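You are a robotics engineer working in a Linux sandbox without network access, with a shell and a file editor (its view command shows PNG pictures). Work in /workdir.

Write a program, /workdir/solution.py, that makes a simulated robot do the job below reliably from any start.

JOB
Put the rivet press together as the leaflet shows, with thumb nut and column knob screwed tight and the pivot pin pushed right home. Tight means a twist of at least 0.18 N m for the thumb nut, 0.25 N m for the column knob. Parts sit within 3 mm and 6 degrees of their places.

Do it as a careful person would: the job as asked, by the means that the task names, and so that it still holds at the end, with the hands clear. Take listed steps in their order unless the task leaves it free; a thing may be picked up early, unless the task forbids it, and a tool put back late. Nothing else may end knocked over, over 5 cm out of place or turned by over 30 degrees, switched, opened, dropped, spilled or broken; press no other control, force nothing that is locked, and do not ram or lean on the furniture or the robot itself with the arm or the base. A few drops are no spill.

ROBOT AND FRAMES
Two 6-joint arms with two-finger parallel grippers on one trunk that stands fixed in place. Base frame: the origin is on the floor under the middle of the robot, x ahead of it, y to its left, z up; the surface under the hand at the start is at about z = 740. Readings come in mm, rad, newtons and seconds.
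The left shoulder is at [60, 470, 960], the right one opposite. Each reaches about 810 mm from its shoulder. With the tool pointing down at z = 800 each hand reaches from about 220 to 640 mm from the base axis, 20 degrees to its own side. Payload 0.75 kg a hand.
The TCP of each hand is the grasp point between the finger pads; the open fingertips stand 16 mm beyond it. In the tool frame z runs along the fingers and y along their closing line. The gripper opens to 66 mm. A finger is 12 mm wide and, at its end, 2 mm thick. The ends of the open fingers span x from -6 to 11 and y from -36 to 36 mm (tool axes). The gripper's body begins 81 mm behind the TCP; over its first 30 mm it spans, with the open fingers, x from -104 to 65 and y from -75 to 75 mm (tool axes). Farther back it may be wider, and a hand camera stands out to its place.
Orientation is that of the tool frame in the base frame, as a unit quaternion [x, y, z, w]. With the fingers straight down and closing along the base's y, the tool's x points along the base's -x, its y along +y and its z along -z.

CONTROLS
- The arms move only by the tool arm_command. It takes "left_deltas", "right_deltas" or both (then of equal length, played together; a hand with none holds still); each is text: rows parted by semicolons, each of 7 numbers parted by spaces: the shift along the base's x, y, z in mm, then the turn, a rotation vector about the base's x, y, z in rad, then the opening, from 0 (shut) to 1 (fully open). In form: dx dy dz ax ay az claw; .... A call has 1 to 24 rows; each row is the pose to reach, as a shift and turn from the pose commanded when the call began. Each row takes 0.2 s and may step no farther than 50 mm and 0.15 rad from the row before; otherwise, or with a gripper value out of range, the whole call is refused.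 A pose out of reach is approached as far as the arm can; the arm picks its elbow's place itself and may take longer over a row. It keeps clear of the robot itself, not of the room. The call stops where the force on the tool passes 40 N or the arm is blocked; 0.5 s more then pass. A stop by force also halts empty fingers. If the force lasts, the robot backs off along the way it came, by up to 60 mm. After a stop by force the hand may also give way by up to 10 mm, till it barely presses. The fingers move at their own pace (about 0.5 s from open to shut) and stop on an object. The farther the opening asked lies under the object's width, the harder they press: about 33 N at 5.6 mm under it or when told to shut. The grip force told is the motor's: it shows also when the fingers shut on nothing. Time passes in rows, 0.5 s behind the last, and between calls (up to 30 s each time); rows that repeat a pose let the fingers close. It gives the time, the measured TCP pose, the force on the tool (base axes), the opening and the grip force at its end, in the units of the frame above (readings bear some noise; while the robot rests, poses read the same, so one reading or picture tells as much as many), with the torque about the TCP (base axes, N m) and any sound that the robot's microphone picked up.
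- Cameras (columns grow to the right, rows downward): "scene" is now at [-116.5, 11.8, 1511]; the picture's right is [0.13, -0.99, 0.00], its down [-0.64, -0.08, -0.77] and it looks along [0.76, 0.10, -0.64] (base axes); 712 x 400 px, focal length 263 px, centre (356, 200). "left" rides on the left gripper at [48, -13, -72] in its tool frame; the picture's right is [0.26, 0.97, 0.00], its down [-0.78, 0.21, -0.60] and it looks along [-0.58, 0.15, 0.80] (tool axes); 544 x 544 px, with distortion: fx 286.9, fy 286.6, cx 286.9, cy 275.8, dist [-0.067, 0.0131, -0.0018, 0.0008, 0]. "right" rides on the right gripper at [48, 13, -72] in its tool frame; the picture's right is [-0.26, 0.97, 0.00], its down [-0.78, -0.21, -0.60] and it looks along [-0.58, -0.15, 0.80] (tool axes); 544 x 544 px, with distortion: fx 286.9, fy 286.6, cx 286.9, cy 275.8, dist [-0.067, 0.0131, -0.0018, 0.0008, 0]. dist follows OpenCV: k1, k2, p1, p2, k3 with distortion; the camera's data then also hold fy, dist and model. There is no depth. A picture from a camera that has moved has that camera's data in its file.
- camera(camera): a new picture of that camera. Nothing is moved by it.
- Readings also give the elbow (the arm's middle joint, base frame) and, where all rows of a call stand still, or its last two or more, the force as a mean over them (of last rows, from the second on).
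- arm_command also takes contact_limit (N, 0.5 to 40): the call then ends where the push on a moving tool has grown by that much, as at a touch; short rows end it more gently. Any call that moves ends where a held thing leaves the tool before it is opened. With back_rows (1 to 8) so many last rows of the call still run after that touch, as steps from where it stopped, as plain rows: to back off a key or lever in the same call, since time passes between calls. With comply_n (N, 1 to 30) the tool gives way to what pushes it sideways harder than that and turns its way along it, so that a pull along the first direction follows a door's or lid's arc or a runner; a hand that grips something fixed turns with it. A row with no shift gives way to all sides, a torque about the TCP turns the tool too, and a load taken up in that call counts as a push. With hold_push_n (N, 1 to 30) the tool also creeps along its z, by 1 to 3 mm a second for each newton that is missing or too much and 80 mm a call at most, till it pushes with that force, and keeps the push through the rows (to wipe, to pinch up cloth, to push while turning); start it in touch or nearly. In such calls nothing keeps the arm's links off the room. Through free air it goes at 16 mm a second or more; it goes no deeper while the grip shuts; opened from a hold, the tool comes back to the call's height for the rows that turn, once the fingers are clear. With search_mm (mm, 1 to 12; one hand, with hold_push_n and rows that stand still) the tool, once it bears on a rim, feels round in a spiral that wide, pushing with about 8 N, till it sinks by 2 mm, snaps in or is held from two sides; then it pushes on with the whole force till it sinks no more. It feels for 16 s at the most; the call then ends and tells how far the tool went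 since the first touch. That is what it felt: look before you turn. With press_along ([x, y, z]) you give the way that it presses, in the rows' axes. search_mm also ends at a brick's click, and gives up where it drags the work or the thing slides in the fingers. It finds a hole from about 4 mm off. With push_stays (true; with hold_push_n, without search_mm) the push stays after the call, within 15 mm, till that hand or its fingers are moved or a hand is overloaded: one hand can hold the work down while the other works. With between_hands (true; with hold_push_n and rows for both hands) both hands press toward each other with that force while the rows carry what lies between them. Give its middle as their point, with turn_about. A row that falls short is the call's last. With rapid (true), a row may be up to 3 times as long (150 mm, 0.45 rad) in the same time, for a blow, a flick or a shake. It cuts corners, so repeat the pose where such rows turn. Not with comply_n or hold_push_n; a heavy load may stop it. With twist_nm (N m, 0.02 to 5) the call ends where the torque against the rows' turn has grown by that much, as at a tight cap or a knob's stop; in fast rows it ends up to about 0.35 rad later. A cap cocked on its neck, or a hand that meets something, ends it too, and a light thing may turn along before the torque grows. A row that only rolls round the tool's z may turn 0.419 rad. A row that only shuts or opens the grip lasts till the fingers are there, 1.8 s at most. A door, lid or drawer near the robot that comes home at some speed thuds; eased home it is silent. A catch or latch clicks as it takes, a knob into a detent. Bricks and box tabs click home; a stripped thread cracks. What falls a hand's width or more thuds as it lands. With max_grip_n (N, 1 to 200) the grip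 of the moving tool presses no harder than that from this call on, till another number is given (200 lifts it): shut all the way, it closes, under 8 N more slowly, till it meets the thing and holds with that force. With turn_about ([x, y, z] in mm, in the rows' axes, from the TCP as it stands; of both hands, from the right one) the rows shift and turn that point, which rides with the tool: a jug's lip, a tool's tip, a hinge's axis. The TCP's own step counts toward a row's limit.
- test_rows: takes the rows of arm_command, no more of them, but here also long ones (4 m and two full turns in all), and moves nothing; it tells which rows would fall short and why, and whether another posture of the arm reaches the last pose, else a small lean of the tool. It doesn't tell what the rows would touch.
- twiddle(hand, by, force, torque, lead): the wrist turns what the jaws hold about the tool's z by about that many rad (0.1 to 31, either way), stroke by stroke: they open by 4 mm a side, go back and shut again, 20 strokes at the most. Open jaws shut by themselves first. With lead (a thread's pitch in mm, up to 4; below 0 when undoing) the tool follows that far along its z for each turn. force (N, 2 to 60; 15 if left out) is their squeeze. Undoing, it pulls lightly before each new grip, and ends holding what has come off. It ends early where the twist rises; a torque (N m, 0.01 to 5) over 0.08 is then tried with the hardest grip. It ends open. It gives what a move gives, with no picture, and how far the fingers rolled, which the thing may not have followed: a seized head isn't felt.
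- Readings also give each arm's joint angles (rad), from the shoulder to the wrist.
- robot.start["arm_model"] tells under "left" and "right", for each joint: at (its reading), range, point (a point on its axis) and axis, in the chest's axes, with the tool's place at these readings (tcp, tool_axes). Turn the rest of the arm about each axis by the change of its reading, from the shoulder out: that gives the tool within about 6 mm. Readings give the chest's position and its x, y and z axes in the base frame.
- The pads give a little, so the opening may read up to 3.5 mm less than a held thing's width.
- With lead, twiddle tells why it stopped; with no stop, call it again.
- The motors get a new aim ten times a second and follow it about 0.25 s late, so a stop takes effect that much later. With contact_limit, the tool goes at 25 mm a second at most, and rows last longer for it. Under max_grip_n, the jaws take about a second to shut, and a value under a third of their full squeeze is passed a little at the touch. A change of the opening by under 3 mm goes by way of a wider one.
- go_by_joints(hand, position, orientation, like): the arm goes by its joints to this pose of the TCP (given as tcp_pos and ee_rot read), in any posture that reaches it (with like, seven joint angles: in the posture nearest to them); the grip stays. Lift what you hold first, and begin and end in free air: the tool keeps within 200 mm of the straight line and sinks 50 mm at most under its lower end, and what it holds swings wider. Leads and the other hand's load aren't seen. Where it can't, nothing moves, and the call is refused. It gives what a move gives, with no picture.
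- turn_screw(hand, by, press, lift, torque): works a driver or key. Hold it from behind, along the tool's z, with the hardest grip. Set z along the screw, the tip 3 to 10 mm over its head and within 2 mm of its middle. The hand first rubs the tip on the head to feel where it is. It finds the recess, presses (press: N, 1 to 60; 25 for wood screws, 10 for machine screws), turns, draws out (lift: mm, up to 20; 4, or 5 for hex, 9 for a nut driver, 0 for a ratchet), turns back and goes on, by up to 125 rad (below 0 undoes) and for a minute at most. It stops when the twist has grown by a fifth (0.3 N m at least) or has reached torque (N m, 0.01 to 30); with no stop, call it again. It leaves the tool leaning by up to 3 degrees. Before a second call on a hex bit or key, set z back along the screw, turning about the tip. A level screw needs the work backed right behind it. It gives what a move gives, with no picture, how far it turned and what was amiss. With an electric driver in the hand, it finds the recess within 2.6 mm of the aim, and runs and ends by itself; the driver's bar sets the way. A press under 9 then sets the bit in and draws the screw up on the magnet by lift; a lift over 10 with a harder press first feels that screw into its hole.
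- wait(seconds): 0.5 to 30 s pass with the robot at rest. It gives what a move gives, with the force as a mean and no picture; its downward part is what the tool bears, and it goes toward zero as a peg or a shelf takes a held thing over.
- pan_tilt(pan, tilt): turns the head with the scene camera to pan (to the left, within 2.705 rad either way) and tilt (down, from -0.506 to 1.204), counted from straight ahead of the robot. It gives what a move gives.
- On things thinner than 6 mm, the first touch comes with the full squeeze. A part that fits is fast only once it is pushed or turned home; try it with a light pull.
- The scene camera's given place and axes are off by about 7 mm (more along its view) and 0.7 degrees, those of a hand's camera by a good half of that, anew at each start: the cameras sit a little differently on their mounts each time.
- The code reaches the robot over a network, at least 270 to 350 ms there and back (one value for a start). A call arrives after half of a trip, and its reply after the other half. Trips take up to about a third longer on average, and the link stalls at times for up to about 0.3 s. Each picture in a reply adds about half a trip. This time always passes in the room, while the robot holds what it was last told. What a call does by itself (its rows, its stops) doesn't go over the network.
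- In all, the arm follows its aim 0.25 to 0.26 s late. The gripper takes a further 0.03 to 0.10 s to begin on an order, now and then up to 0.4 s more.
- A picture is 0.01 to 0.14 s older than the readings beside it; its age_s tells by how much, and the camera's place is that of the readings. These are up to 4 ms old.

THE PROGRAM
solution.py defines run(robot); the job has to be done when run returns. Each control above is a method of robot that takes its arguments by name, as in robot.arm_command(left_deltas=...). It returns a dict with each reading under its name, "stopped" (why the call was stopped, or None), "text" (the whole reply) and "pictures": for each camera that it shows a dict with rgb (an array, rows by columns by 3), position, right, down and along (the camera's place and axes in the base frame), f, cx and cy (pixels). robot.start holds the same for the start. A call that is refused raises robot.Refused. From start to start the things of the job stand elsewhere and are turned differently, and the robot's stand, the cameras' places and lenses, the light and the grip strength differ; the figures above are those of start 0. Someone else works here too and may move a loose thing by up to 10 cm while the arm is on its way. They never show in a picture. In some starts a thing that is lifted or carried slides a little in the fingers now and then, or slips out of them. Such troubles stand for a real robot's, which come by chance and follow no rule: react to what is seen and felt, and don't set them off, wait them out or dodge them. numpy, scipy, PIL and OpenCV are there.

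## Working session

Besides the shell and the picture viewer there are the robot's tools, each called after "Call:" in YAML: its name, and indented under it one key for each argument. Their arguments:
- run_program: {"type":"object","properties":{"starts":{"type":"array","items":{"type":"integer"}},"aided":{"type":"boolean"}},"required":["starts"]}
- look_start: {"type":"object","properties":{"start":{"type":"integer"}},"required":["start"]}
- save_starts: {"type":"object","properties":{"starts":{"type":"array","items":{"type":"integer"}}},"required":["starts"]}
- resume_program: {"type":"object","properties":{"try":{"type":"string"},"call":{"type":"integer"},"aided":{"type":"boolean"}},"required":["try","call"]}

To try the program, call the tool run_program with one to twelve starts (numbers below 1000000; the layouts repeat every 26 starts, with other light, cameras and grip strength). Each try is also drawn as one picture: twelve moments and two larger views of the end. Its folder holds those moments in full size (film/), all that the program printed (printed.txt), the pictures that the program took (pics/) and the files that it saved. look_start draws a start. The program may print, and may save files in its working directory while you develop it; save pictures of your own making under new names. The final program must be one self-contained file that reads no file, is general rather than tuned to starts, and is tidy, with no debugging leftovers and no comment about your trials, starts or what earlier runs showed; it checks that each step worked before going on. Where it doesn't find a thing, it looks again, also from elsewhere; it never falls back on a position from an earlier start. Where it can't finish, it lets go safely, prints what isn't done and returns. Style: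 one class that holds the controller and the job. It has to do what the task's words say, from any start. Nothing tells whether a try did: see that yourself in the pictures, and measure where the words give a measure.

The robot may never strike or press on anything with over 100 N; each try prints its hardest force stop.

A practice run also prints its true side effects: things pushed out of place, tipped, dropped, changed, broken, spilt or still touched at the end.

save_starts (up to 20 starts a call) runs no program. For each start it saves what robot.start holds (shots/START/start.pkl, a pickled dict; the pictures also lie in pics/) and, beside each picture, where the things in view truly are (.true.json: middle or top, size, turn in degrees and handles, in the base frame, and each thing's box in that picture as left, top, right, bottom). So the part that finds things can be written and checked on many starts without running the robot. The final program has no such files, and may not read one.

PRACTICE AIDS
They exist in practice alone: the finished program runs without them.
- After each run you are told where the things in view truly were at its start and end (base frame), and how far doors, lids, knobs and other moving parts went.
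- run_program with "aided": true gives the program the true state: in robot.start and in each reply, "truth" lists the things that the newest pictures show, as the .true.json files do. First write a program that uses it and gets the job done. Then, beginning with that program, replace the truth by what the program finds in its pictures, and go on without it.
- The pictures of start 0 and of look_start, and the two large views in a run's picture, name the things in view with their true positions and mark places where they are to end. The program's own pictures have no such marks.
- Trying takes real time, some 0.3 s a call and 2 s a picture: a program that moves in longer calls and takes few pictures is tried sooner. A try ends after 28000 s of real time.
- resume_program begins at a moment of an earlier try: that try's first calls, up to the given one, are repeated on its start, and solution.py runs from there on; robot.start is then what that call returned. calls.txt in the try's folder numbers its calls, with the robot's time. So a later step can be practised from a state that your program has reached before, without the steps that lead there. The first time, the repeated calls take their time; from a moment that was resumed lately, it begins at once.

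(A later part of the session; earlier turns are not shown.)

```bash
cd /workdir && cat src/a_geom.py src/b_see.py src/c_arm.py
```

```text
"""Assembles the rivet press with two soft arms, guided by the hand cameras.

Lengths are in mm and angles in rad. A pose is a 4 x 4 matrix in the base frame.
"""
import heapq
from contextlib import suppress
from itertools import islice
from types import SimpleNamespace as Record

import cv2
import numpy as np
from scipy.spatial import ConvexHull
from scipy.spatial.distance import cdist
from scipy.spatial.transform import Rotation

EX, EY, EZ = np.eye(3)
DEG = np.pi / 180


# ---------------------------------------------------------------- poses

def turn(vector):
    vector = np.asarray(vector, float)
    if vector.ndim == 1:
        return cv2.Rodrigues(vector)[0]
    return Rotation.from_rotvec(vector.reshape(-1, 3)).as_matrix().reshape(vector.shape + (3,))


def turn_vector(matrix):
    return Rotation.from_matrix(matrix).as_rotvec()


def pose(position=(0, 0, 0), axes=np.eye(3)):
    """One pose, or a stack of them if position or axes are stacked."""
    position, axes = np.asarray(position, float), np.asarray(axes, float)
    T = np.zeros(np.broadcast_shapes(position.shape[:-1], axes.shape[:-2]) + (4, 4))
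    T[..., :3, :3], T[..., :3, 3], T[..., 3, 3] = axes, position, 1
    return T


def spun(axis, angles):
    """Poses turned about an axis through the origin."""
    return pose(axes=turn(np.multiply.outer(angles, axis)))


def inverse(T):
    axes = np.swapaxes(T[..., :3, :3], -1, -2)
    return pose(-(axes @ T[..., :3, 3:])[..., 0], axes)


def apply(T, points):
    points = np.asarray(points, float)
    origin = T[..., None, :3, 3] if points.ndim > 1 else T[..., :3, 3]
    return points @ np.swapaxes(T[..., :3, :3], -1, -2) + origin


def shifted(T, shift):
    return pose(T[..., :3, 3] + shift, T[..., :3, :3])


def nudged(T, step):
    """T shifted by step[:3] and turned about its own origin by step[3:], both in base axes."""
    return pose(T[:3, 3] + step[..., :3], turn(step[..., 3:]) @ T[:3, :3])


def difference(A, B):
    """The step that nudges B onto A."""
    return np.r_[A[:3, 3] - B[:3, 3], turn_vector(A[:3, :3] @ B[:3, :3].T)]


def between(A, B, count):
    """Poses on the straight way from A to B, without A."""
    return nudged(A, np.outer(np.arange(1, count + 1) / count, difference(B, A)))


def lever_arm(offset):
    """Maps the nudge of a body to that of a frame which is fixed to it at the offset."""
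    A = np.eye(6)
    A[:3, 3:] = cross(np.eye(3), offset).T
    return A


def unit(v):
    v = np.asarray(v, float)
    return v / np.maximum(np.linalg.norm(v, axis=-1, keepdims=True), 1e-12)


def norm(v):
    return float(np.linalg.norm(v))


def cross(a, b):
    return a[..., [1, 2, 0]] * b[..., [2, 0, 1]] - a[..., [2, 0, 1]] * b[..., [1, 2, 0]]


def angle_between(a, b):
    return float(np.arccos(np.clip(unit(a) @ unit(b), -1, 1)))


def aligning(a, b):
    """The least rotation that takes direction a to direction b."""
    axis = cross(unit(a), unit(b))
    if norm(axis) < 1e-9:
        axis = cross(unit(a), EX if abs(unit(a)[0]) < 0.9 else EY)
    return turn(unit(axis) * angle_between(a, b))


# ---------------------------------------------------------------- shapes

def box(xs, ys, zs, paint=None, bevel=0.0):
    """A block between the given bounds; without paint it is a hole."""
    low, high = np.array([xs, ys, zs], float).T
    return Record(round=False, T=pose((low + high) / 2), half=(high - low) / 2, paint=paint, bevel=bevel)


def rod(start, end, diameter, paint=None, bevel=0.0):
    """A cylinder between two points; without paint it is a bore."""
    start, end = np.array(start, float), np.array(end, float)
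    half = np.array([diameter, diameter, norm(end - start)]) / 2
    return Record(round=True, T=pose((start + end) / 2, aligning(EZ, end - start)), half=half, paint=paint,
                  bevel=bevel)


def post(x, y, zs, diameter, paint=None, bevel=0.0):
    return rod((x, y, zs[0]), (x, y, zs[1]), diameter, paint, bevel)


def piece_distance(piece, points):
    """Signed distance of points from one piece."""
    d = np.abs((points - piece.T[:3, 3]) @ piece.T[:3, :3])
    if piece.round:
        d = np.stack([np.hypot(d[:, 0], d[:, 1]) - piece.half[0], d[:, 2] - piece.half[2]], 1)
    else:
        d = d - piece.half
    return np.sqrt((np.maximum(d, 0) ** 2).sum(1)) + np.minimum(d.max(1), 0)


def filled(pieces, points):
    solid = np.any([piece_distance(p, points) < 0 for p in pieces if p.paint], 0)
    for p in pieces:
        if not p.paint:
            solid &= piece_distance(p, points) > 0
    return solid


def piece_edges(piece, step):
    """Rows of (point, normal of one face, normal of the other) along the edges of a piece."""
    rows = []
    if piece.round:
        a = np.linspace(0, 2 * np.pi, max(14, int(2 * np.pi * piece.half[0] / step)), endpoint=False)
        out = np.stack([np.cos(a), np.sin(a), 0 * a], 1)
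        for up in (EZ, -EZ):
            rows.append(np.stack([(out + up) * piece.half, out, up + 0 * out], 1))
    else:
        for k in range(3):
            n = max(2, int(2 * piece.half[k] / step))
            along = np.outer((np.arange(n) + 0.5) / n * 2 - 1, np.eye(3)[k])
            for one in np.outer((1, -1), np.eye(3)[k - 1]):
                for other in np.outer((1, -1), np.eye(3)[k - 2]):
                    rows.append(np.stack([(along + one + other) * piece.half, one + 0 * along,
                                          other + 0 * along], 1))
    rows = np.vstack(rows) @ piece.T[:3, :3].T
    rows[:, 0] += piece.T[:3, 3]
    return rows


def piece_skin(piece, step=8.0):
    """Points spread over the surface of a piece."""
    x, y, z = (np.linspace(-1, 1, int(2 * h / step) + 2) for h in piece.half)
    if piece.round:
        a = np.linspace(0, 2 * np.pi, 12, endpoint=False)
        points = np.array([(np.cos(t), np.sin(t), h) for t in a for h in z])
    else:
        points = np.stack(np.meshgrid(x, y, z), -1).reshape(-1, 3)
        points = points[np.abs(points).max(1) == 1]
    return apply(piece.T, points * piece.half)


def shape(step, *pieces):
    """A body made of pieces, with points every step mm along its true edges."""
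    rows = [piece_edges(p, min(step, 0.5 * p.half.max())) for p in pieces]
    owner = np.concatenate([np.full(len(r), i) for i, r in enumerate(rows)])
    point, one, other = np.vstack(rows).transpose(1, 0, 2)
    around = sum(filled(pieces, point + 0.2 * (a * one + b * other)).astype(int) for a in (1, -1) for b in (1, -1))
    keep = around % 2 == 1
    bevel = np.array([p.bevel for p in pieces])[owner] * (around == 1)
    low, high = point.min(0), point.max(0)
    return Record(pieces=pieces, step=step, point=point[keep], one=one[keep], other=other[keep],
                  bevel=bevel[keep], owner=owner[keep], convex=around[keep] == 1, bounds=box(*zip(low, high)),
                  middle=(low + high) / 2, radius=norm(high - low) / 2,
                  skin=np.vstack([piece_skin(p) for p in pieces if p.paint]))


def body_distance(body, T, points, within):
    """Distance of points from the body at T; beyond `within` it is only a lower bound."""
    local = (points - T[:3, 3]) @ T[:3, :3]
    distance = piece_distance(body.bounds, local)
    near = distance < within
    if near.any():
        distance[near] = np.min([piece_distance(p, local[near]) for p in body.pieces if p.paint], 0)
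    return distance


def solid(corners):
    """A convex solid: its corners and the planes of its faces."""
    hull = ConvexHull(corners)
    return Record(corners=hull.points[hull.vertices], faces=hull.points[hull.simplices],
                  planes=np.unique(hull.equations.round(4), axis=0))


def solid_distance(body, points):
    return (points @ body.planes[:, :3].T + body.planes[:, 3]).max(1)


def behind_solid(body, eye, points, margin):
    """Which points a convex solid, grown by the margin, hides from the eye."""
    start = body.planes[:, :3] @ eye + body.planes[:, 3] - margin
    rate = (points - eye) @ body.planes[:, :3].T
    crossing = -start / np.where(np.abs(rate) < 1e-9, 1e-9, rate)
    enter = np.where(rate < 0, crossing, 0).max(1)
    return enter < np.where(rate < 0, 1, crossing).min(1).clip(max=1)


def ray_span(piece, eye, rays):
    """Where rays from eye enter and leave a piece, in units of their length."""
    o = (eye - piece.T[:3, 3]) @ piece.T[:3, :3]
    d = rays @ piece.T[:3, :3]
    d = np.where(np.abs(d) < 1e-9, 1e-9, d)
    a, b = (-piece.half - o) / d, (piece.half - o) / d
    near, far = np.minimum(a, b), np.maximum(a, b)
    if not piece.round:
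        return near.max(1), far.min(1)
    flat = d[:, 0] ** 2 + d[:, 1] ** 2
    mid = -(d[:, :2] @ o[:2]) / flat
    square = mid ** 2 - (o[:2] @ o[:2] - piece.half[0] ** 2) / flat
    root = np.where(square > 0, np.sqrt(np.abs(square)), -1.0)
    return np.maximum(near[:, 2], mid - root), np.minimum(far[:, 2], mid + root)


def first_hit(body, eye, rays):
    """How far along each ray the body is met (inf if not), and which piece is met."""
    holes = [ray_span(p, eye, rays) for p in body.pieces if not p.paint]
    depth, owner = np.full(len(rays), np.inf), np.full(len(rays), -1)
    for i, p in enumerate(body.pieces):
        if p.paint:
            near, far = ray_span(p, eye, rays)
            for a, b in holes:
                near = np.where((a <= near + 1e-4) & (b > near), b, near)
            hit = (near < far - 1e-4) & (near > 0) & (near < depth)
            depth[hit], owner[hit] = near[hit], i
    return depth, owner


def outline(body, eye):
    """Edge points of a body that an eye in its frame sees: points, tangents, outward normals, pieces, rim flags."""
    view = unit(eye - body.point)
    a, b = (view * body.one).sum(1), (view * body.other).sum(1)
    rim = (a * b < 0) & body.convex
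    out = unit(np.where(rim[:, None], np.abs(b)[:, None] * body.one + np.abs(a)[:, None] * body.other,
                        body.one + body.other))
    keep = ~body.convex | (np.maximum(a, b) > 0)
    points = body.point + body.bevel[:, None] * (out - body.one - body.other)
    rows = [(body.point[keep], points[keep], cross(body.one, body.other)[keep], out[keep], body.owner[keep],
             rim[keep])]
    for i, p in enumerate(body.pieces):
        o = (eye - p.T[:3, 3]) @ p.T[:3, :3]
        if p.round and p.paint and np.hypot(o[0], o[1]) > p.half[0]:
            n = max(3, int(2 * p.half[2] / min(body.step, 2.5)))
            along = np.outer(((np.arange(n) + 0.5) / n * 2 - 1) * (p.half[2] - p.bevel), EZ)
            for side in (1, -1):
                a = np.arctan2(o[1], o[0]) + side * np.arccos(p.half[0] / np.hypot(o[0], o[1]))
                out = np.array([np.cos(a), np.sin(a), 0])
                points = apply(p.T, along + p.half[0] * out)
                rows.append((points, points, np.tile(p.T[:3, 2], (n, 1)), np.tile(p.T[:3, :3] @ out, (n, 1)),
                             np.full(n, i), np.ones(n, bool)))
    sharp, *columns = [np.concatenate(c) for c in zip(*rows)]
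    rays = sharp - eye
    seen = first_hit(body, eye, rays)[0] > 1 - 2.0 / np.linalg.norm(rays, axis=1)
    return [c[seen] for c in columns]
from a_geom import *


# ---------------------------------------------------------------- pictures

def develop(picture):
    """Undistorts a picture and prepares its colours and edges for measuring."""
    K = np.array([[picture["f"], 0, picture["cx"]], [0, picture.get("fy", picture["f"]), picture["cy"]], [0, 0, 1.0]])
    rgb = np.ascontiguousarray(picture["rgb"])
    if "dist" in picture:
        maps = cv2.initUndistortRectifyMap(K, np.array(picture["dist"], float), None, K, rgb.shape[1::-1],
                                           cv2.CV_32FC1)
        rgb = cv2.remap(rgb, *maps, cv2.INTER_CUBIC, borderMode=cv2.BORDER_REPLICATE)
    smooth = cv2.GaussianBlur(rgb.astype(np.float32), (0, 0), 0.7)
    light = cv2.GaussianBlur(smooth.mean(2), (0, 0), 5.0)[..., None] + 40
    gx, gy = (cv2.Scharr(smooth, -1, *order, scale=1 / 32) / np.sqrt(light * 140) * 140 for order in ((1, 0), (0, 1)))
    tensor = np.dstack([(gx * gx).sum(2), (gx * gy).sum(2), (gy * gy).sum(2)])
    U, _, V = np.linalg.svd(np.stack([picture["right"], picture["down"], picture["along"]], 1))
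    told = pose(picture["position"], U @ V)
    return Record(rgb=rgb, smooth=smooth, tensor=tensor, f=np.diag(K)[:2].copy(), centre=K[:2, 2].copy(), told=told,
                  T=told, clear=np.ones(rgb.shape[:2], bool), maps={}, screens=[])


def project(view, points):
    local = (points - view.T[:3, 3]) @ view.T[:3, :3]
    return local[..., :2] / np.maximum(local[..., 2:], 1) * view.f + view.centre, local[..., 2]


def rays_of(view, pixels):
    flat = (np.asarray(pixels, float) - view.centre) / view.f
    return np.concatenate([flat, np.ones_like(flat[..., :1])], -1) @ view.T[:3, :3].T


def in_sight(view, pixels, depth):
    height, width = view.clear.shape
    u, v = np.rint(pixels[..., 0]).astype(int), np.rint(pixels[..., 1]).astype(int)
    inside = (u > 2) & (u < width - 3) & (v > 2) & (v < height - 3) & (depth > 20)
    return inside & view.clear[np.clip(v, 0, height - 1), np.clip(u, 0, width - 1)]


def sample(image, pixels):
    return cv2.remap(image, pixels.astype(np.float32), None, cv2.INTER_LINEAR, borderMode=cv2.BORDER_REPLICATE)


def crosswise(tensor, nx, ny):
    """Strength of the edges whose normal is (nx, ny)."""
    across = tensor[..., 0] * nx * nx + 2 * tensor[..., 1] * nx * ny + tensor[..., 2] * ny * ny
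    along = tensor[..., 0] + tensor[..., 2] - across
    return np.sqrt(np.maximum(across - 2 * along, 0))


def trace(view, points, tangents):
    """Pixels of edge points, the edge normals there, and how far each moves along that normal per mm."""
    pixels, depth = project(view, points)
    step = project(view, points + 0.1 * tangents)[0] - pixels
    normal = unit(np.stack([step[:, 1], -step[:, 0]], 1))
    scaled = normal * view.f
    slope = np.c_[scaled, -((pixels - view.centre) * normal).sum(1)] / np.maximum(depth, 1)[:, None]
    return pixels, depth, normal, slope @ view.T[:3, :3].T


def edge_offsets(view, pixels, normal, spread):
    """How far along its normal the picture's edge lies from each pixel, and how much that can be trusted."""
    reach = np.ceil(2.5 * spread + 1)
    s = np.arange(-reach, reach + 0.1, 0.5 if spread < 2 else 1.0)
    side = np.stack([normal[:, 1], -normal[:, 0]], 1)[:, None]
    line = pixels[:, None] + s[None, :, None] * normal[:, None]
    tensor = (sample(view.tensor, line + side) + sample(view.tensor, line) + sample(view.tensor, line - side)) / 3
    g = crosswise(tensor, normal[:, :1], normal[:, 1:])
    before, here, after = g[:, :-2], g[:, 1:-1], g[:, 2:]
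    peak = (here >= before) & (here > after)
    where = s[1:-1] + (s[1] - s[0]) * 0.5 * (after - before) / np.maximum(2 * here - before - after, 1e-6) * peak
    weight = peak * here ** 2 / (here ** 2 + 36) * np.exp(-0.5 * (where / spread) ** 2)
    total = weight.sum(1)
    return (weight * where).sum(1) / np.maximum(total, 1e-9), np.minimum(total, 1)


def edge_maps(view, blur):
    """For each of 12 edge directions, how near an edge of that direction each pixel is (0 to 1)."""
    if blur not in view.maps:
        maps = []
        size = 2 * int(blur) + 1
        for a in np.arange(12) * np.pi / 12:
            g = crosswise(view.tensor, np.float32(np.cos(a)), np.float32(np.sin(a))) ** 2
            g = g / (g + 36) * view.clear
            if size > 1:
                g = cv2.dilate(g, cv2.getStructuringElement(cv2.MORPH_ELLIPSE, (size, size)))
            maps.append((255 * cv2.GaussianBlur(g, (0, 0), 0.5 + 0.5 * blur)).astype(np.uint8))
        view.maps[blur] = np.array(maps)
    return view.maps[blur]


def direction_bins(normal):
    return np.rint(np.arctan2(normal[:, 1], normal[:, 0]) / np.pi * 12).astype(int) % 12


def hidden_by(body, T, eye, points, slack=1.5):
    """Which points the body at T hides from the eye."""
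    rays = points - eye
    length = np.linalg.norm(rays, axis=1)
    to_body = apply(T, body.middle) - eye
    along = rays @ to_body / length
    near = (to_body @ to_body - along ** 2 < body.radius ** 2) & (along - body.radius < length)
    hidden = np.zeros(len(points), bool)
    if near.any():
        depth = first_hit(body, apply(inverse(T), eye), rays[near] @ T[:3, :3])[0]
        hidden[near] = depth < 1 - slack / length[near]
    return hidden


def in_the_open(eye, points, others, screens):
    """Which points no (body, pose) of others and no (solid, pose) of screens hides from the eye."""
    free = np.ones(len(points), bool)
    for body, T in others:
        if free.any():
            free[free] = ~hidden_by(body, T, eye, points[free])
    for screen, T in screens:
        if free.any():
            back = inverse(T)
            free[free] = ~behind_solid(screen, apply(back, eye), apply(back, points[free]), 1.5)
    return free


def visible_edges(view, body, T, others=()):
    """The body's edge points (in its own frame) that the view shows, given other (body, pose) pairs."""
    eye = view.T[:3, 3]
    points, tangents, out, owner, rim = outline(body, apply(inverse(T), eye))
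    world = apply(T, points)
    keep = in_sight(view, *project(view, world))
    keep[keep] = in_the_open(eye, world[keep], others, view.screens)
    return Record(points=points[keep], tangents=tangents[keep], out=out[keep], owner=owner[keep], rim=rim[keep],
                  weight=np.where(rim[keep], 1.0, 0.6), share=keep.mean() if len(keep) else 0.0)


def edge_scores(view, edges, poses, blur):
    """How well edge points match the picture if their body stands at each of several like poses."""
    pick = np.linspace(0, len(edges.points) - 1, min(len(edges.points), 120)).astype(int)
    T = poses[0]
    bins = direction_bins(trace(view, apply(T, edges.points[pick]), edges.tangents[pick] @ T[:3, :3].T)[2])
    pixels = np.rint(project(view, apply(poses, edges.points[pick]))[0]).astype(int)
    height, width = view.clear.shape
    values = edge_maps(view, blur)[bins, pixels[..., 1].clip(0, height - 1), pixels[..., 0].clip(0, width - 1)]
    return values @ edges.weight[pick] / 255


def pixel_doubt(view, edges, T, cov):
    """How many pixels the edges may lie off, if the body's pose has this covariance."""
    points = apply(T, edges.points)
    slope = trace(view, points, edges.tangents @ T[:3, :3].T)[3]
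    J = np.c_[slope, cross(points - T[:3, 3], slope)]
    return float(np.sqrt(((J @ cov) * J).sum(1).mean()))


def hunt(sights, T, cov, doubt):
    """The nudge of T, drawn from cov, that lays the edges of (view, edges) pairs best on the pictures."""
    random = np.random.default_rng(0)
    root = np.linalg.cholesky(cov + 1e-12 * np.eye(6))
    best, scale = np.zeros((1, 6)), 1.3
    while doubt * scale > 1:
        draws = np.vstack([best, best[random.integers(len(best), size=1500)] + scale * random.normal(size=(1500, 6))])
        blur = min((1, 2, 4, 8), key=lambda b: abs(b - doubt * scale / 4))
        poses = nudged(T, draws @ root.T)
        score = sum(edge_scores(view, edges, poses, blur) for view, edges in sights)
        score /= sum(min(len(edges.points), 120) for _, edges in sights)
        best = draws[np.argsort(0.002 * (draws ** 2).sum(1) - score)[:25]]
        scale *= 0.4
    return root @ best[0]


def fit_pose(views, body, start, cov, others=()):
    """The pose of a body, near start by cov, that fits the edges in the views; None if they hardly show it."""
    def sights_at(T):
        sights = [(view, visible_edges(view, body, T, others)) for view in views]
        return [(view, edges) for view, edges in sights if len(edges.points) > 10]

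    T, sights = start, sights_at(start)
    if not sights:
        return None
    doubt = max(pixel_doubt(view, edges, T, cov) for view, edges in sights)
    if doubt > 1.2:
        T = nudged(T, hunt(sights, T, cov, doubt))
    prior = np.linalg.inv(cov)
    for spread in (3, 2, 2, 1.4, 1.4, 1, 1)[0 if doubt > 8 else 1:]:
        A, b = prior.copy(), prior @ difference(start, T)
        found = expected = 0.0
        sights = sights_at(T)
        for view, edges in sights:
            points = apply(T, edges.points)
            pixels, depth, normal, slope = trace(view, points, edges.tangents @ T[:3, :3].T)
            offset, trust = edge_offsets(view, pixels, normal, spread)
            J = np.c_[slope, cross(points - T[:3, 3], slope)]
            blur = (0.6 * spread) ** 2 + (0.25 * view.f[0] / depth) ** 2
            weight = trust * edges.weight / blur * min(0.7, 50 / len(points))
            A += J.T @ (J * weight[:, None])
            b += J.T @ (weight * offset)
            found += trust @ edges.weight
            expected += edges.weight.sum()
        if not sights:
            return None
        T = nudged(T, np.linalg.solve(A, b))
    step = difference(T, start)
    return Record(T=T, step=step, cov=np.linalg.inv(A), match=found / expected, amount=expected, doubt=doubt,
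                  surprise=float(np.sqrt(step @ prior @ step)), share=max(edges.share for _, edges in sights))
from b_see import *


# ---------------------------------------------------------------- arms

SHOULDER = np.array([60.0, 470.0, 960.0])
UPPER_ARM, FOREARM, TOOL_LENGTH = np.array([60.0, 0.0, 300.0]), 300.0, 199.7
FLANGE = np.array([[0, 0, 1], [0, 1, 0], [-1, 0, 0.0]])
# The joints are the waist, shoulder, elbow, forearm roll, wrist pitch and wrist roll, kept off their stops.
JOINTS_LOW = np.array([-2.0, -1.2, 0.44, -2.2, 0.3, -2.9])
JOINTS_HIGH = np.array([2.0, 1.15, 2.7, 2.2, 2.05, 2.9])
JOINT_STIFFNESS = np.array([150.0, 300.0, 300.0, 150.0, 170.0, 100.0])  # N m / rad
JOINT_FRICTION = np.array([3.0, 19.0, 9.0, 3.0, 4.5, 4.0]) / 1000  # how far a joint trails its aim
JOINT_SAG = np.array([0.0, -18.0, -6.0, 0.0, -3.0, 0.0]) / 1000  # how far its aim has to lead it against its weight
SHOULDER_TORQUE, GRAVITY = 11.7, 9.81
DOWN = np.diag([-1.0, 1.0, -1.0])


def links(shoulder, q):
    """The tool's pose at these joint angles, and a point and the direction of each joint's axis."""
    waist = turn(EZ * q[0])
    elbow = shoulder + waist @ turn(EY * q[1]) @ UPPER_ARM
    forearm = waist @ turn(EY * (q[1] + q[2] - np.pi / 2))
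    wrist = elbow + FOREARM * forearm[:, 0]
    pitched = forearm @ turn(EX * q[3]) @ turn(EY * q[4])
    return Record(tool=pose(wrist + TOOL_LENGTH * pitched[:, 0], pitched @ turn(EX * q[5]) @ FLANGE),
                  points=np.array([shoulder, shoulder, elbow, wrist, wrist, wrist]),
                  axes=np.array([EZ, waist[:, 1], waist[:, 1], forearm[:, 0], pitched[:, 1], pitched[:, 0]]))


def joint_angles(shoulder, T):
    """Joint angles for one tool pose or a stack; out of reach the elbow comes out stretched."""
    x, y, z = np.moveaxis(T[..., :3, 3] - TOOL_LENGTH * T[..., :3, 2] - shoulder, -1, 0)
    upper, crank = norm(UPPER_ARM), np.arctan2(UPPER_ARM[0], UPPER_ARM[2])
    waist = np.arctan2(y, x)
    bend = np.arccos(np.clip((x * x + y * y + z * z - upper ** 2 - FOREARM ** 2) / (2 * upper * FOREARM), -1, 1))
    lean = np.arctan2(np.hypot(x, y), z) - np.arctan2(FOREARM * np.sin(bend), upper + FOREARM * np.cos(bend))
    M = (spun(EY, np.pi / 2 - lean - bend) @ spun(EZ, -waist) @ T)[..., :3, :3] @ FLANGE.T
    return np.stack([waist, lean - crank, bend + crank, np.arctan2(M[..., 1, 0], -M[..., 2, 0]),
                     np.arccos(np.clip(M[..., 0, 0], -1, 1)), np.arctan2(M[..., 0, 1], M[..., 0, 2])], -1)


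def strain(q):
    """How awkward a posture is: 0 at ease, growing toward the limits, inf beyond them."""
    margin = np.minimum(q - JOINTS_LOW, JOINTS_HIGH - q)
    cost = (np.maximum(1 - margin / 0.35, 0) ** 2).sum(-1) + 0.15 * q[..., 3] ** 2 + 0.03 * q[..., 5] ** 2
    return np.where(margin.min(-1) > 0, cost, np.inf)


def shoulder_reserve(q, mass):
    """How much more torque (N m) the shoulder has than it needs to raise the arm with a load, for a stack too."""
    lean, slope = q[..., 1], q[..., 1] + q[..., 2] - np.pi / 2
    elbow = UPPER_ARM[2] * np.sin(lean) + UPPER_ARM[0] * np.cos(lean)
    wrist = elbow + FOREARM * np.cos(slope)
    tool = wrist + TOOL_LENGTH * (np.cos(slope) * np.cos(q[..., 4]) - np.sin(slope) * np.sin(q[..., 4]) * np.cos(q[..., 3]))
    return SHOULDER_TORQUE - (0.75 * elbow + 0.6 * wrist + (0.6 + mass) * tool) * GRAVITY / 1000


def leverage(arm, point):
    """How a point of the tool moves and turns with each joint (6 x 6)."""
    return np.c_[cross(arm.axes, point - arm.points), arm.axes].T


# ---------------------------------------------------------------- hands

FULL_GAP = 66.0
PAD = np.array([2.7, 0.0, 12.0])  # where the fingers pinch, in the tool frame
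LEFT_CAMERA = pose((48.2, -12.75, -71.9), turn(turn_vector([[0.2557, -0.776, -0.5768], [0.9668, 0.2052, 0.1528],
                                                            [0, -0.5966, 0.8025]])))
RIGHT_CAMERA = np.diag([1, -1, 1, 1.0]) @ LEFT_CAMERA @ np.diag([-1, 1, 1, 1.0])
# A finger's straight edges and its solids, with the jaws shut; the other finger is its mirror image.
FINGER_LINES = np.array([[(7.5, 0.0, 16.8), (-2.1, 0.0, 16.5)], [(-2.2, 0.0, 15.8), (-26.1, 6.6, -50.6)],
                         [(7.6, 1.8, 17.8), (17.6, 23.1, -31.8)], [(1.6, 1.9, -0.8), (-17.4, 7.0, -54.0)]])
FINGER = [solid(corners) for corners in (
    [(7.6, 0, 16.5), (-2.2, 0, 16.5), (7.6, 1.6, 16.5), (-2.2, 1.6, 16.5), (-27.5, 7, -50), (-25.5, 7, -57),
     (17.5, 6, -36), (16.5, 25, -32), (17.5, 8, -58)],
    [(17.5, 6, -36), (16.5, 25, -32), (26.5, 6, -47), (28.5, 7, -53), (24.5, 7, -59), (24.5, 28, -45),
     (26.5, 28, -52), (22.5, 28, -58)],
    [(19.5, 7, -56), (-19.5, 7, -56), (19.5, 7, -80), (-19.5, 7, -80), (19.5, 28, -56), (19.5, 28, -80)])]
# The rail, the camera, the housing on the back of the hand and the wrist.
PALM = [solid([(x, y, z) for x in xs for y in ys for z in zs]) for xs, ys, zs in (
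    ((-23, 23), (-76, 76), (-100, -70)), ((23, 65), (-26, 26), (-105, -69)), ((-105, -23), (-25, 25), (-140, -84)),
    ((-40, 40), (-42, 42), (-225, -100)))]


def skin_of(solids):
    """Points on the solids of a hand, closest together toward the fingertips."""
    weights = np.array([(i, j, 32 - i - j) for i in range(33) for j in range(33 - i)]) / 32
    points = np.vstack([s.corners for s in solids] + [weights @ face for s in solids for face in s.faces])
    cell = np.select([points[:, 2] > -4, points[:, 2] > -40, points[:, 2] > -68], [3.0, 6.0, 10.0], 15.0)
    first = np.unique(np.c_[np.floor(points / cell[:, None]), cell], axis=0, return_index=True)[1]
    return points[first]


FINGER_SKIN, PALM_SKIN = skin_of(FINGER), skin_of(PALM)


def finger_frames(gap):
    return [pose(EY * side * gap / 2, np.diag([1, side, 1])) for side in (1, -1)]


def hand_skin(gap):
    """Points on the hand (tool frame), and the extra berth that each needs for its distance from the pads."""
    points = np.vstack([apply(T, FINGER_SKIN) for T in finger_frames(gap)] + [PALM_SKIN])
    return points, 0.05 * np.maximum(PAD[2] - 10 - points[:, 2], 0)


def hand_solids(tool, gap):
    return [(s, tool @ T) for T in finger_frames(gap) for s in FINGER] + [(s, tool) for s in PALM]


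def mask_fingers(view, tool, gap):
    covered = np.zeros(view.clear.shape, np.uint8)
    for part, T in hand_solids(tool, gap)[:2 * len(FINGER)]:
        pixels = np.clip(project(view, apply(T, part.corners))[0], -3000, 3000)
        cv2.fillConvexPoly(covered, cv2.convexHull(np.rint(pixels).astype(np.int32)), 1)
    view.clear = cv2.dilate(covered, np.ones((9, 9), np.uint8)) == 0


def camera_mount(view, nominal, gap):
    """Where a camera really sits on its hand, from the edges of the fingers in its picture."""
    along = np.linspace(0.06, 0.94, 30)[:, None]
    lines = [apply(T, a + (b - a) * along[::4 if norm(b - a) < 20 else 1])
             for a, b in FINGER_LINES for T in finger_frames(gap)]
    points = np.vstack(lines)
    tangents = np.vstack([np.tile(unit(line[-1] - line[0]), (len(line), 1)) for line in lines])
    prior = np.diag([1 / 2.5 ** 2] * 3 + [1 / 0.005 ** 2] * 3)
    view.T = nominal
    for spread in np.repeat([12, 8, 5, 3, 2, 1, 1, 0.7], 2):
        pixels, depth, normal, slope = trace(view, points, tangents)
        offset, trust = edge_offsets(view, pixels, normal, spread)
        weight = 0.3 * trust * in_sight(view, pixels, depth) / spread ** 2
        J = -np.c_[slope, cross(points - view.T[:3, 3], slope)]
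        view.T = nudged(view.T, np.linalg.solve(prior + J.T @ (J * weight[:, None]),
                                                prior @ difference(nominal, view.T) + J.T @ (weight * offset)))
    return view.T
```

```bash
cd /workdir && cat src/d_parts.py src/e_state.py
```

```text
from c_arm import *


# ---------------------------------------------------------------- the press

TABLE = 740.0
BOARD = 8.8
PLATFORM = shape(200, box((-200, 190), (-650, 650), (TABLE, 840), "black"))

BODIES = {
    "foot": shape(5, box((-60, 60), (-90, 90), (2, 24), "teal", 2), box((-11, 11), (44, 66), (24, 116), "steel", 1),
                  post(0, 55, (116, 130), 7.8, "steel", 1), post(0, -50, (24, 40), 32, "teal", 0.3),
                  post(0, -50, (24, 40), 12.4), post(-42, -5, (24, 35), 6, "steel", 1),
                  post(42, -5, (24, 40), 5.8, "steel", 1)),
    "die board": shape(8, box((-125, 125), (-100, 100), (0, BOARD), "board", 0.5),
                       box((35, 65), (-80, -50), (BOARD, 20), "wood"),
                       box((-80, -40), (-69, -56), (BOARD, 17), "wood"),
                       post(50, 0, (BOARD, 17), 5, "wood"), post(50, 60, (BOARD, 17), 7, "wood")),
    "ram board": shape(8, box((-125, 125), (-100, 100), (0, BOARD), "board", 0.5),
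                       box((-28, 8), (42, 78), (BOARD, 39), "wood"), post(-10, 0, (BOARD, 17), 14, "wood", 1),
                       box((62.5, 67.5), (59, 82.5), (BOARD, 16.5), "wood"),
                       box((82.5, 87.5), (59, 82.5), (BOARD, 16.5), "wood"),
                       box((68, 82), (18, 32), (BOARD, 17), "wood"), box((2, 14), (-69, -61), (BOARD, 16.5), "wood"),
                       box((-37, -31), (-74, -56), (BOARD, 26), "wood"),
                       box((-15, -9), (-74, -56), (BOARD, 26), "wood")),
    "die": shape(2, post(0, 0, (0, 14), 11.6, "brass", 0.5), post(0, 0, (14, 28), 22, "brass", 0.7)),
    "guide": shape(3, box((-53, 53), (-8, 14), (0, 8), "orange"), box((-22, 22), (-14, -8), (0, 32), "orange", 0.5),
                   post(-42, 3, (0, 8), 7), post(42, 3, (0, 8), 7)),
    "thumb nut": shape(2, post(0, 0, (0, 24), 14, "steel"), post(0, 0, (24, 36), 26.5, "steel")),
    "spacer": shape(3, box((-18, 18), (-18, 18), (0, 64), "steel"), box((-11.4, 11.4), (-11.4, 11.4), (0, 64))),
    "head": shape(4, box((-18, 18), (-73, 73), (0, 32), "teal"), box((-11.4, 11.4), (41.1, 63.9), (0, 32)),
                  box((-16, -7.8), (-31.7, 1.1), (32, 87.3), "teal"), box((7.8, 16), (-31.7, 1.1), (32, 87.3), "teal"),
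                  box((-7.8, 7.8), (-31.7, 1.1), (32, 68.3), "teal"), box((-7.8, 7.8), (-28.2, -2.4), (63, 68.3)),
                  post(0, -52.5, (32, 35), 30.7, "teal"), post(0, -52.5, (32, 35), 24.7),
                  post(0, -52.5, (0, 32), 14.6), rod((-16, -15.3, 75.3), (16, -15.3, 75.3), 9)),
    "knob": shape(2.5, post(0, 0, (0, 14), 29.6, "black"), post(0, 0, (14, 30), 37.3, "black")),
    "spring": shape(2, post(0, 0, (0.5, 26), 21, "steel", 1), post(0, 0, (0.5, 26), 17)),
    "ram": shape(2.5, post(0, 0, (0, 9), 10.5, "brass"), post(0, 0, (9, 78), 13.8, "steel", 0.5),
                 post(0, 0, (78, 90), 24.5, "black", 1)),
    "lever": shape(3, box((-6.9, 6.9), (59, 83), (0, 24), "black"), box((-6.8, 6.8), (14.4, 59), (8.2, 24), "black"),
                   rod((0, 15.4, 20), (0, -25.5, 40), 9.4, "steel"), rod((0, -25, 40), (0, -77.5, 67), 17.8, "red"),
                   rod((-6.9, 71, 12), (6.9, 71, 12), 9)),
    "pin": shape(2, post(0, 0, (0, 38), 7.8, "steel", 1), post(0, 0, (38, 54), 17.4, "brass")),
}

# Turns that leave a part as it is.
UNIQUE = pose()[None]
ROUND = spun(EZ, np.arange(24) * np.pi / 12)


def reversible(turns, height):
    return np.vstack([turns, turns @ pose(height * EZ, turn(EX * np.pi))])


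def leaning(*degrees):
    """The upward direction, in its own frame, of a round part whose axis leans that much."""
    return [turn(EY * angle * DEG) @ EZ for angle in degrees]


def part(on, seat, rims, pinches, twins, rests, lead=(0, 0, 0), way=EZ, pitch=None, twist=None, mass=0.08):
    """A part's seat on another, the heights along `way` at which it meets a rim, its pinches and its rests.

    A pinch is (point, closing axis, width, cost); a rest is the part's own direction that points up.
    """
    return Record(on=on, seat=seat, rims=rims, depth=rims[0], pinches=pinches, twins=twins, rests=rests, lead=lead,
                  way=way, pitch=pitch, twist=twist, mass=mass)


# The parts in the order of the leaflet.
PARTS = {
    "die": part("foot", pose((0, -50, 26)), [14], [((0, 0, 22.5), EX, 22, 0), ((0, 0, 5), EX, 11.6, 1)], ROUND,
                leaning(0, 90, 180)),
    "guide": part("foot", pose((0, -8, 24)), [16, 11],
                  [((0, -11, 22), EY, 6, 0.8), ((0, -11, 22), EX, 44, 0), ((0, -11, 7), EX, 44, 1.5)],
                  UNIQUE, [EZ, EY, -EY], lead=(42, 3, 0)),
    "thumb nut": part("foot", pose((42, -5, 32)), [8], [((0, 0, 30), EX, 26.5, 0), ((0, 0, 12), EX, 14, 1)], ROUND,
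                      leaning(0, 75, 90, 180), pitch=1.0, twist=0.18),
    "spacer": part("foot", pose((0, 55, 24)), [92], [((0, 0, 48), EX, 36, 0), ((0, 0, 34), EX, 36, 0.2)],
                   reversible(ROUND[::6], 64), [EZ, EX], mass=0.15),
    "head": part("foot", pose((0, 2.5, 88)), [28], [((0, -7, 52), EX, 32, 0), ((0, -15.3, 48), EY, 32.8, 1)],
                 UNIQUE, [EZ, EX, -EX], lead=(0, 52.5, 0), mass=0.46),
    "knob": part("foot", pose((0, 55, 120)), [10], [((0, 0, 22), EX, 37.3, 0)], ROUND, leaning(0, 75, 90, 180),
                 pitch=1.25, twist=0.25),
    "spring": part("head", pose((0, -52.5, 32)), [3], [((0, 0, 17), EX, 21, 0)], reversible(ROUND, 26.5),
                   leaning(0, 90)),
    "ram": part("head", pose((0, -52.5, -19)), [77, 42], [((0, 0, 85), EX, 24.5, 0), ((0, 0, 62), EX, 13.8, 0.5)],
                ROUND, leaning(0, 86, 180)),
    "lever": part("head", pose((0, -86.3, 63.3)), [24], [((0, 30, 18), EX, 13.6, 0)], UNIQUE, [EZ, EX, -EX],
                  lead=(0, 71, 0)),
    "pin": part("head", pose((-22, -15.3, 75.3), turn(EY * np.pi / 2)), [38, 29, 14], [((0, 0, 47), EX, 17.4, 0)],
                ROUND, leaning(90, 83, 180), way=EX),
}
SPARE = 14.0  # how much wider than a part the fingers are opened around it
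RUN_UP = 40.0  # how far the hand stands back before it takes a part


def resting(body, up, yaws=0.0):
    """Poses of a body that rests on z = 0 with its middle over the origin and `up` pointing up."""
    T = pose(axes=aligning(up, EZ))
    return spun(EZ, yaws) @ shifted(T, -np.r_[apply(T, body.middle)[:2], apply(T, body.point)[:, 2].min()])


def grips_of(body, pinches):
    """The tool poses, in a body's frame, in which the hand can come, pinch it and touch it nowhere else."""
    rows = []
    for point, axis, width, cost in pinches:
        shut, wide = hand_skin(width)[0], hand_skin(width + SPARE)[0]
        swept = np.vstack([wide - back * EZ for back in np.linspace(0, RUN_UP, 6)])
        for side in (1, -1):
            first = np.array([cross(side * axis, -EZ), side * axis, -EZ]).T
            for pitch in np.arange(-180, 180, 10) * DEG:
                T = pose(point, first @ turn(EY * pitch)) @ pose(-PAD)
                if (body_distance(body, pose(), apply(T, shut), 3).min() > -0.6
                        and body_distance(body, pose(), apply(T, swept), 5).min() > 3):
                    rows.append((T, width, cost, abs(pitch) < 1e-6))
    return Record(**dict(zip(("T", "width", "cost", "axial"), map(np.array, zip(*rows)))))
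from d_parts import *


# ---------------------------------------------------------------- the job

# What a hand's readings may be off by: joint zeros, tool and shoulder places, stray (which changes as the arm
# moves) and the camera's mount.
HAND_DOUBT = np.r_[np.array([1.3, 0.8, 0.9, 4.5, 2.0, 2.5]) * DEG, [3.0, 2.0, 6.0], [2.0] * 3,
                   [0.7] * 3, [0.3 * DEG] * 3, [0.3] * 3, [0.15 * DEG] * 3]
STRAY = np.arange(12, 18)
GRIP_DOUBT = np.array([0.8, 0.8, 0.8, 1.5 * DEG, 3 * DEG, 1.5 * DEG])  # how a part may shift about the pads
SCAN = 2 * np.pi * np.minimum(np.arange(24) / 22, 1)  # phases of one to and fro that ends at rest
STROKE = 2.7  # how far the wrist rolls either way when screwing


class Setback(Exception):
    """A step that did not work out."""


class RivetPressJob:
    """Drives both arms, keeps track of hands and parts with a Kalman filter, and does the assembly."""

    def __init__(self, robot):
        self.robot = robot
        self.hands = []
        for side, name, nominal in ((1, "left", LEFT_CAMERA), (-1, "right", RIGHT_CAMERA)):
            mount = camera_mount(develop(robot.start["pictures"][name]), nominal, robot.start[name + "_finger_gap"])
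            self.hands.append(Record(
                name=name, side=side, shoulder=SHOULDER * (1, side, 1), mount=mount, error=np.zeros(24),
                slots=24 * len(self.hands) + np.arange(24), read=None, aim=None, opening=FULL_GAP, load=None,
                sag=JOINT_SAG.copy(), friction=JOINT_FRICTION.copy(), going=np.zeros(6), give=np.zeros(6)))
        self.things = {name: Record(name=name, body=body, T=None, holder=None, slots=48 + 6 * i + np.arange(6))
                       for i, (name, body) in enumerate(BODIES.items())}
        self.grips = {name: grips_of(BODIES[name], part.pinches) for name, part in PARTS.items()}
        self.cov = np.diag(np.r_[HAND_DOUBT, HAND_DOUBT, np.ones(6 * len(BODIES))] ** 2)
        self.note(robot.start)

    # ------------------------------------------------------------ where hands and things are

    def other(self, hand):
        return self.hands[hand is self.hands[0]]

    def note(self, reply):
        """Takes in the readings of a reply."""
        for hand in self.hands:
            read = pose(reply[hand.name + "_tcp_pos"], Rotation.from_quat(reply[hand.name + "_ee_rot"]).as_matrix())
            if hand.read is not None:
                moved = difference(read, hand.read)
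                kept = np.exp(-max(norm(moved[:3]) + 150 * norm(moved[3:]) - 0.6, 0) / 200)
                stray = hand.slots[STRAY]
                hand.error[STRAY] *= kept
                self.cov[stray] *= kept
                self.cov[:, stray] *= kept
                self.cov[stray, stray] += (1 - kept ** 2) * HAND_DOUBT[STRAY] ** 2
            hand.read, hand.q = read, joint_angles(hand.shoulder, read)
            hand.gap = reply[hand.name + "_finger_gap"]
            hand.force = np.array(reply.get(hand.name + "_mean force", reply[hand.name + "_ft_force"]))
            hand.twist = -float(read[:3, 2] @ reply[hand.name + "_torque"])
        return reply

    def tool(self, hand, q=None, error=None):
        """Where the tool truly is at the given joint readings (by default the present ones)."""
        q, error = hand.q if q is None else q, hand.error if error is None else error
        return nudged(links(hand.shoulder + error[9:12], q + error[:6]).tool @ pose(error[6:9]), error[STRAY])

    def camera(self, hand, error=None):
        error = hand.error if error is None else error
        return self.tool(hand, error=error) @ nudged(hand.mount, error[18:])

    def posture(self, hand, T):
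        """The joint readings at which the tool truly is at T (one pose or a stack)."""
        stray = hand.error[STRAY]
        T = pose(T[..., :3, 3] - stray[:3], turn(-stray[3:]) @ T[..., :3, :3]) @ pose(-hand.error[6:9])
        return joint_angles(hand.shoulder + hand.error[9:12], T) - hand.error[:6]

    def place(self, thing):
        """A thing's pose in the base frame; that of a held thing is kept in the tool frame."""
        return self.tool(thing.holder) @ thing.T if thing.holder else thing.T

    def believe(self, thing, T, cov, holder=None):
        """Starts afresh with a thing at the base frame pose T."""
        back = inverse(self.tool(holder)) if holder else np.eye(4)
        axes = np.kron(np.eye(2), back[:3, :3])
        thing.T, thing.holder = back @ T, holder
        self.cov[thing.slots] = self.cov[:, thing.slots] = 0
        self.cov[np.ix_(thing.slots, thing.slots)] = axes @ cov @ axes.T

    def standing(self, *without):
        """(body, pose) of each thing whose place is known."""
        return [(t.body, self.place(t)) for t in self.things.values()
                if t.T is not None and not any(t is w for w in without)]

    def sensitivity(self, hand, frame):
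        """How frame(hand, error=...) is nudged by each entry of the filter's state."""
        J, T = np.zeros((6, len(self.cov))), frame(hand)
        for slot, step in zip(hand.slots, 1e-4 * np.eye(24)):
            J[:, slot] = difference(frame(hand, error=hand.error + step), T) / 1e-4
        return J

    def correct(self, change):
        for hand in self.hands:
            hand.error += change[hand.slots]
        for thing in self.things.values():
            if thing.T is not None:
                thing.T = nudged(thing.T, change[thing.slots])

    def snap(self, hand):
        """A new picture from a hand's camera."""
        view = develop(self.robot.camera(camera=hand.name)["pictures"][hand.name])
        view.hand, view.T, view.fits = hand, self.camera(hand), {}
        mask_fingers(view, self.tool(hand), hand.gap)
        return view

    def measure(self, view, thing):
        """Corrects hands and things by what the picture shows of one thing; tells whether it was seen."""
        hand, mate = view.hand, self.other(view.hand)
        for last in (False, True):
            view.T, T = self.camera(hand), self.place(thing)
            view.screens = hand_solids(self.tool(mate), mate.gap)
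            H = -lever_arm(T[:3, 3] - view.T[:3, 3]) @ self.sensitivity(hand, self.camera)
            if thing.holder:
                tool = self.tool(thing.holder)
                H += lever_arm(T[:3, 3] - tool[:3, 3]) @ self.sensitivity(thing.holder, self.tool)
            H[:, thing.slots] = np.kron(np.eye(2), tool[:3, :3] if thing.holder else np.eye(3))
            doubt = H @ self.cov @ H.T
            fit = view.fits[thing.name] = fit_pose([view], thing.body, T, doubt, self.standing(thing))
            if fit is None or fit.match < 0.35 or fit.share < 0.15 or fit.surprise > 6:
                return False
            gain = self.cov @ H.T @ np.linalg.inv(doubt)
            self.correct(gain @ fit.step)
            if last or norm(fit.step[:3]) < 8:
                self.cov -= gain @ (doubt - fit.cov) @ gain.T
                self.cov = (self.cov + self.cov.T) / 2
                view.T = self.camera(hand)
                return True

    def look(self, hand):
        """Takes a picture and measures every known thing in it, the largest first."""
        view = self.snap(hand)
        sizes = {}
        for thing in self.things.values():
            if thing.T is not None:
                T = self.place(thing)
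                distance = norm(apply(T, thing.body.middle) - view.T[:3, 3])
                share = in_sight(view, *project(view, apply(T, thing.body.point))).mean()
                if share > 0.15 and distance < 450:
                    sizes[thing.name] = share * thing.body.radius / distance
        view.seen = {name for name in sorted(sizes, key=sizes.get, reverse=True)
                     if self.measure(view, self.things[name])}
        view.maps = {}
        return view
```

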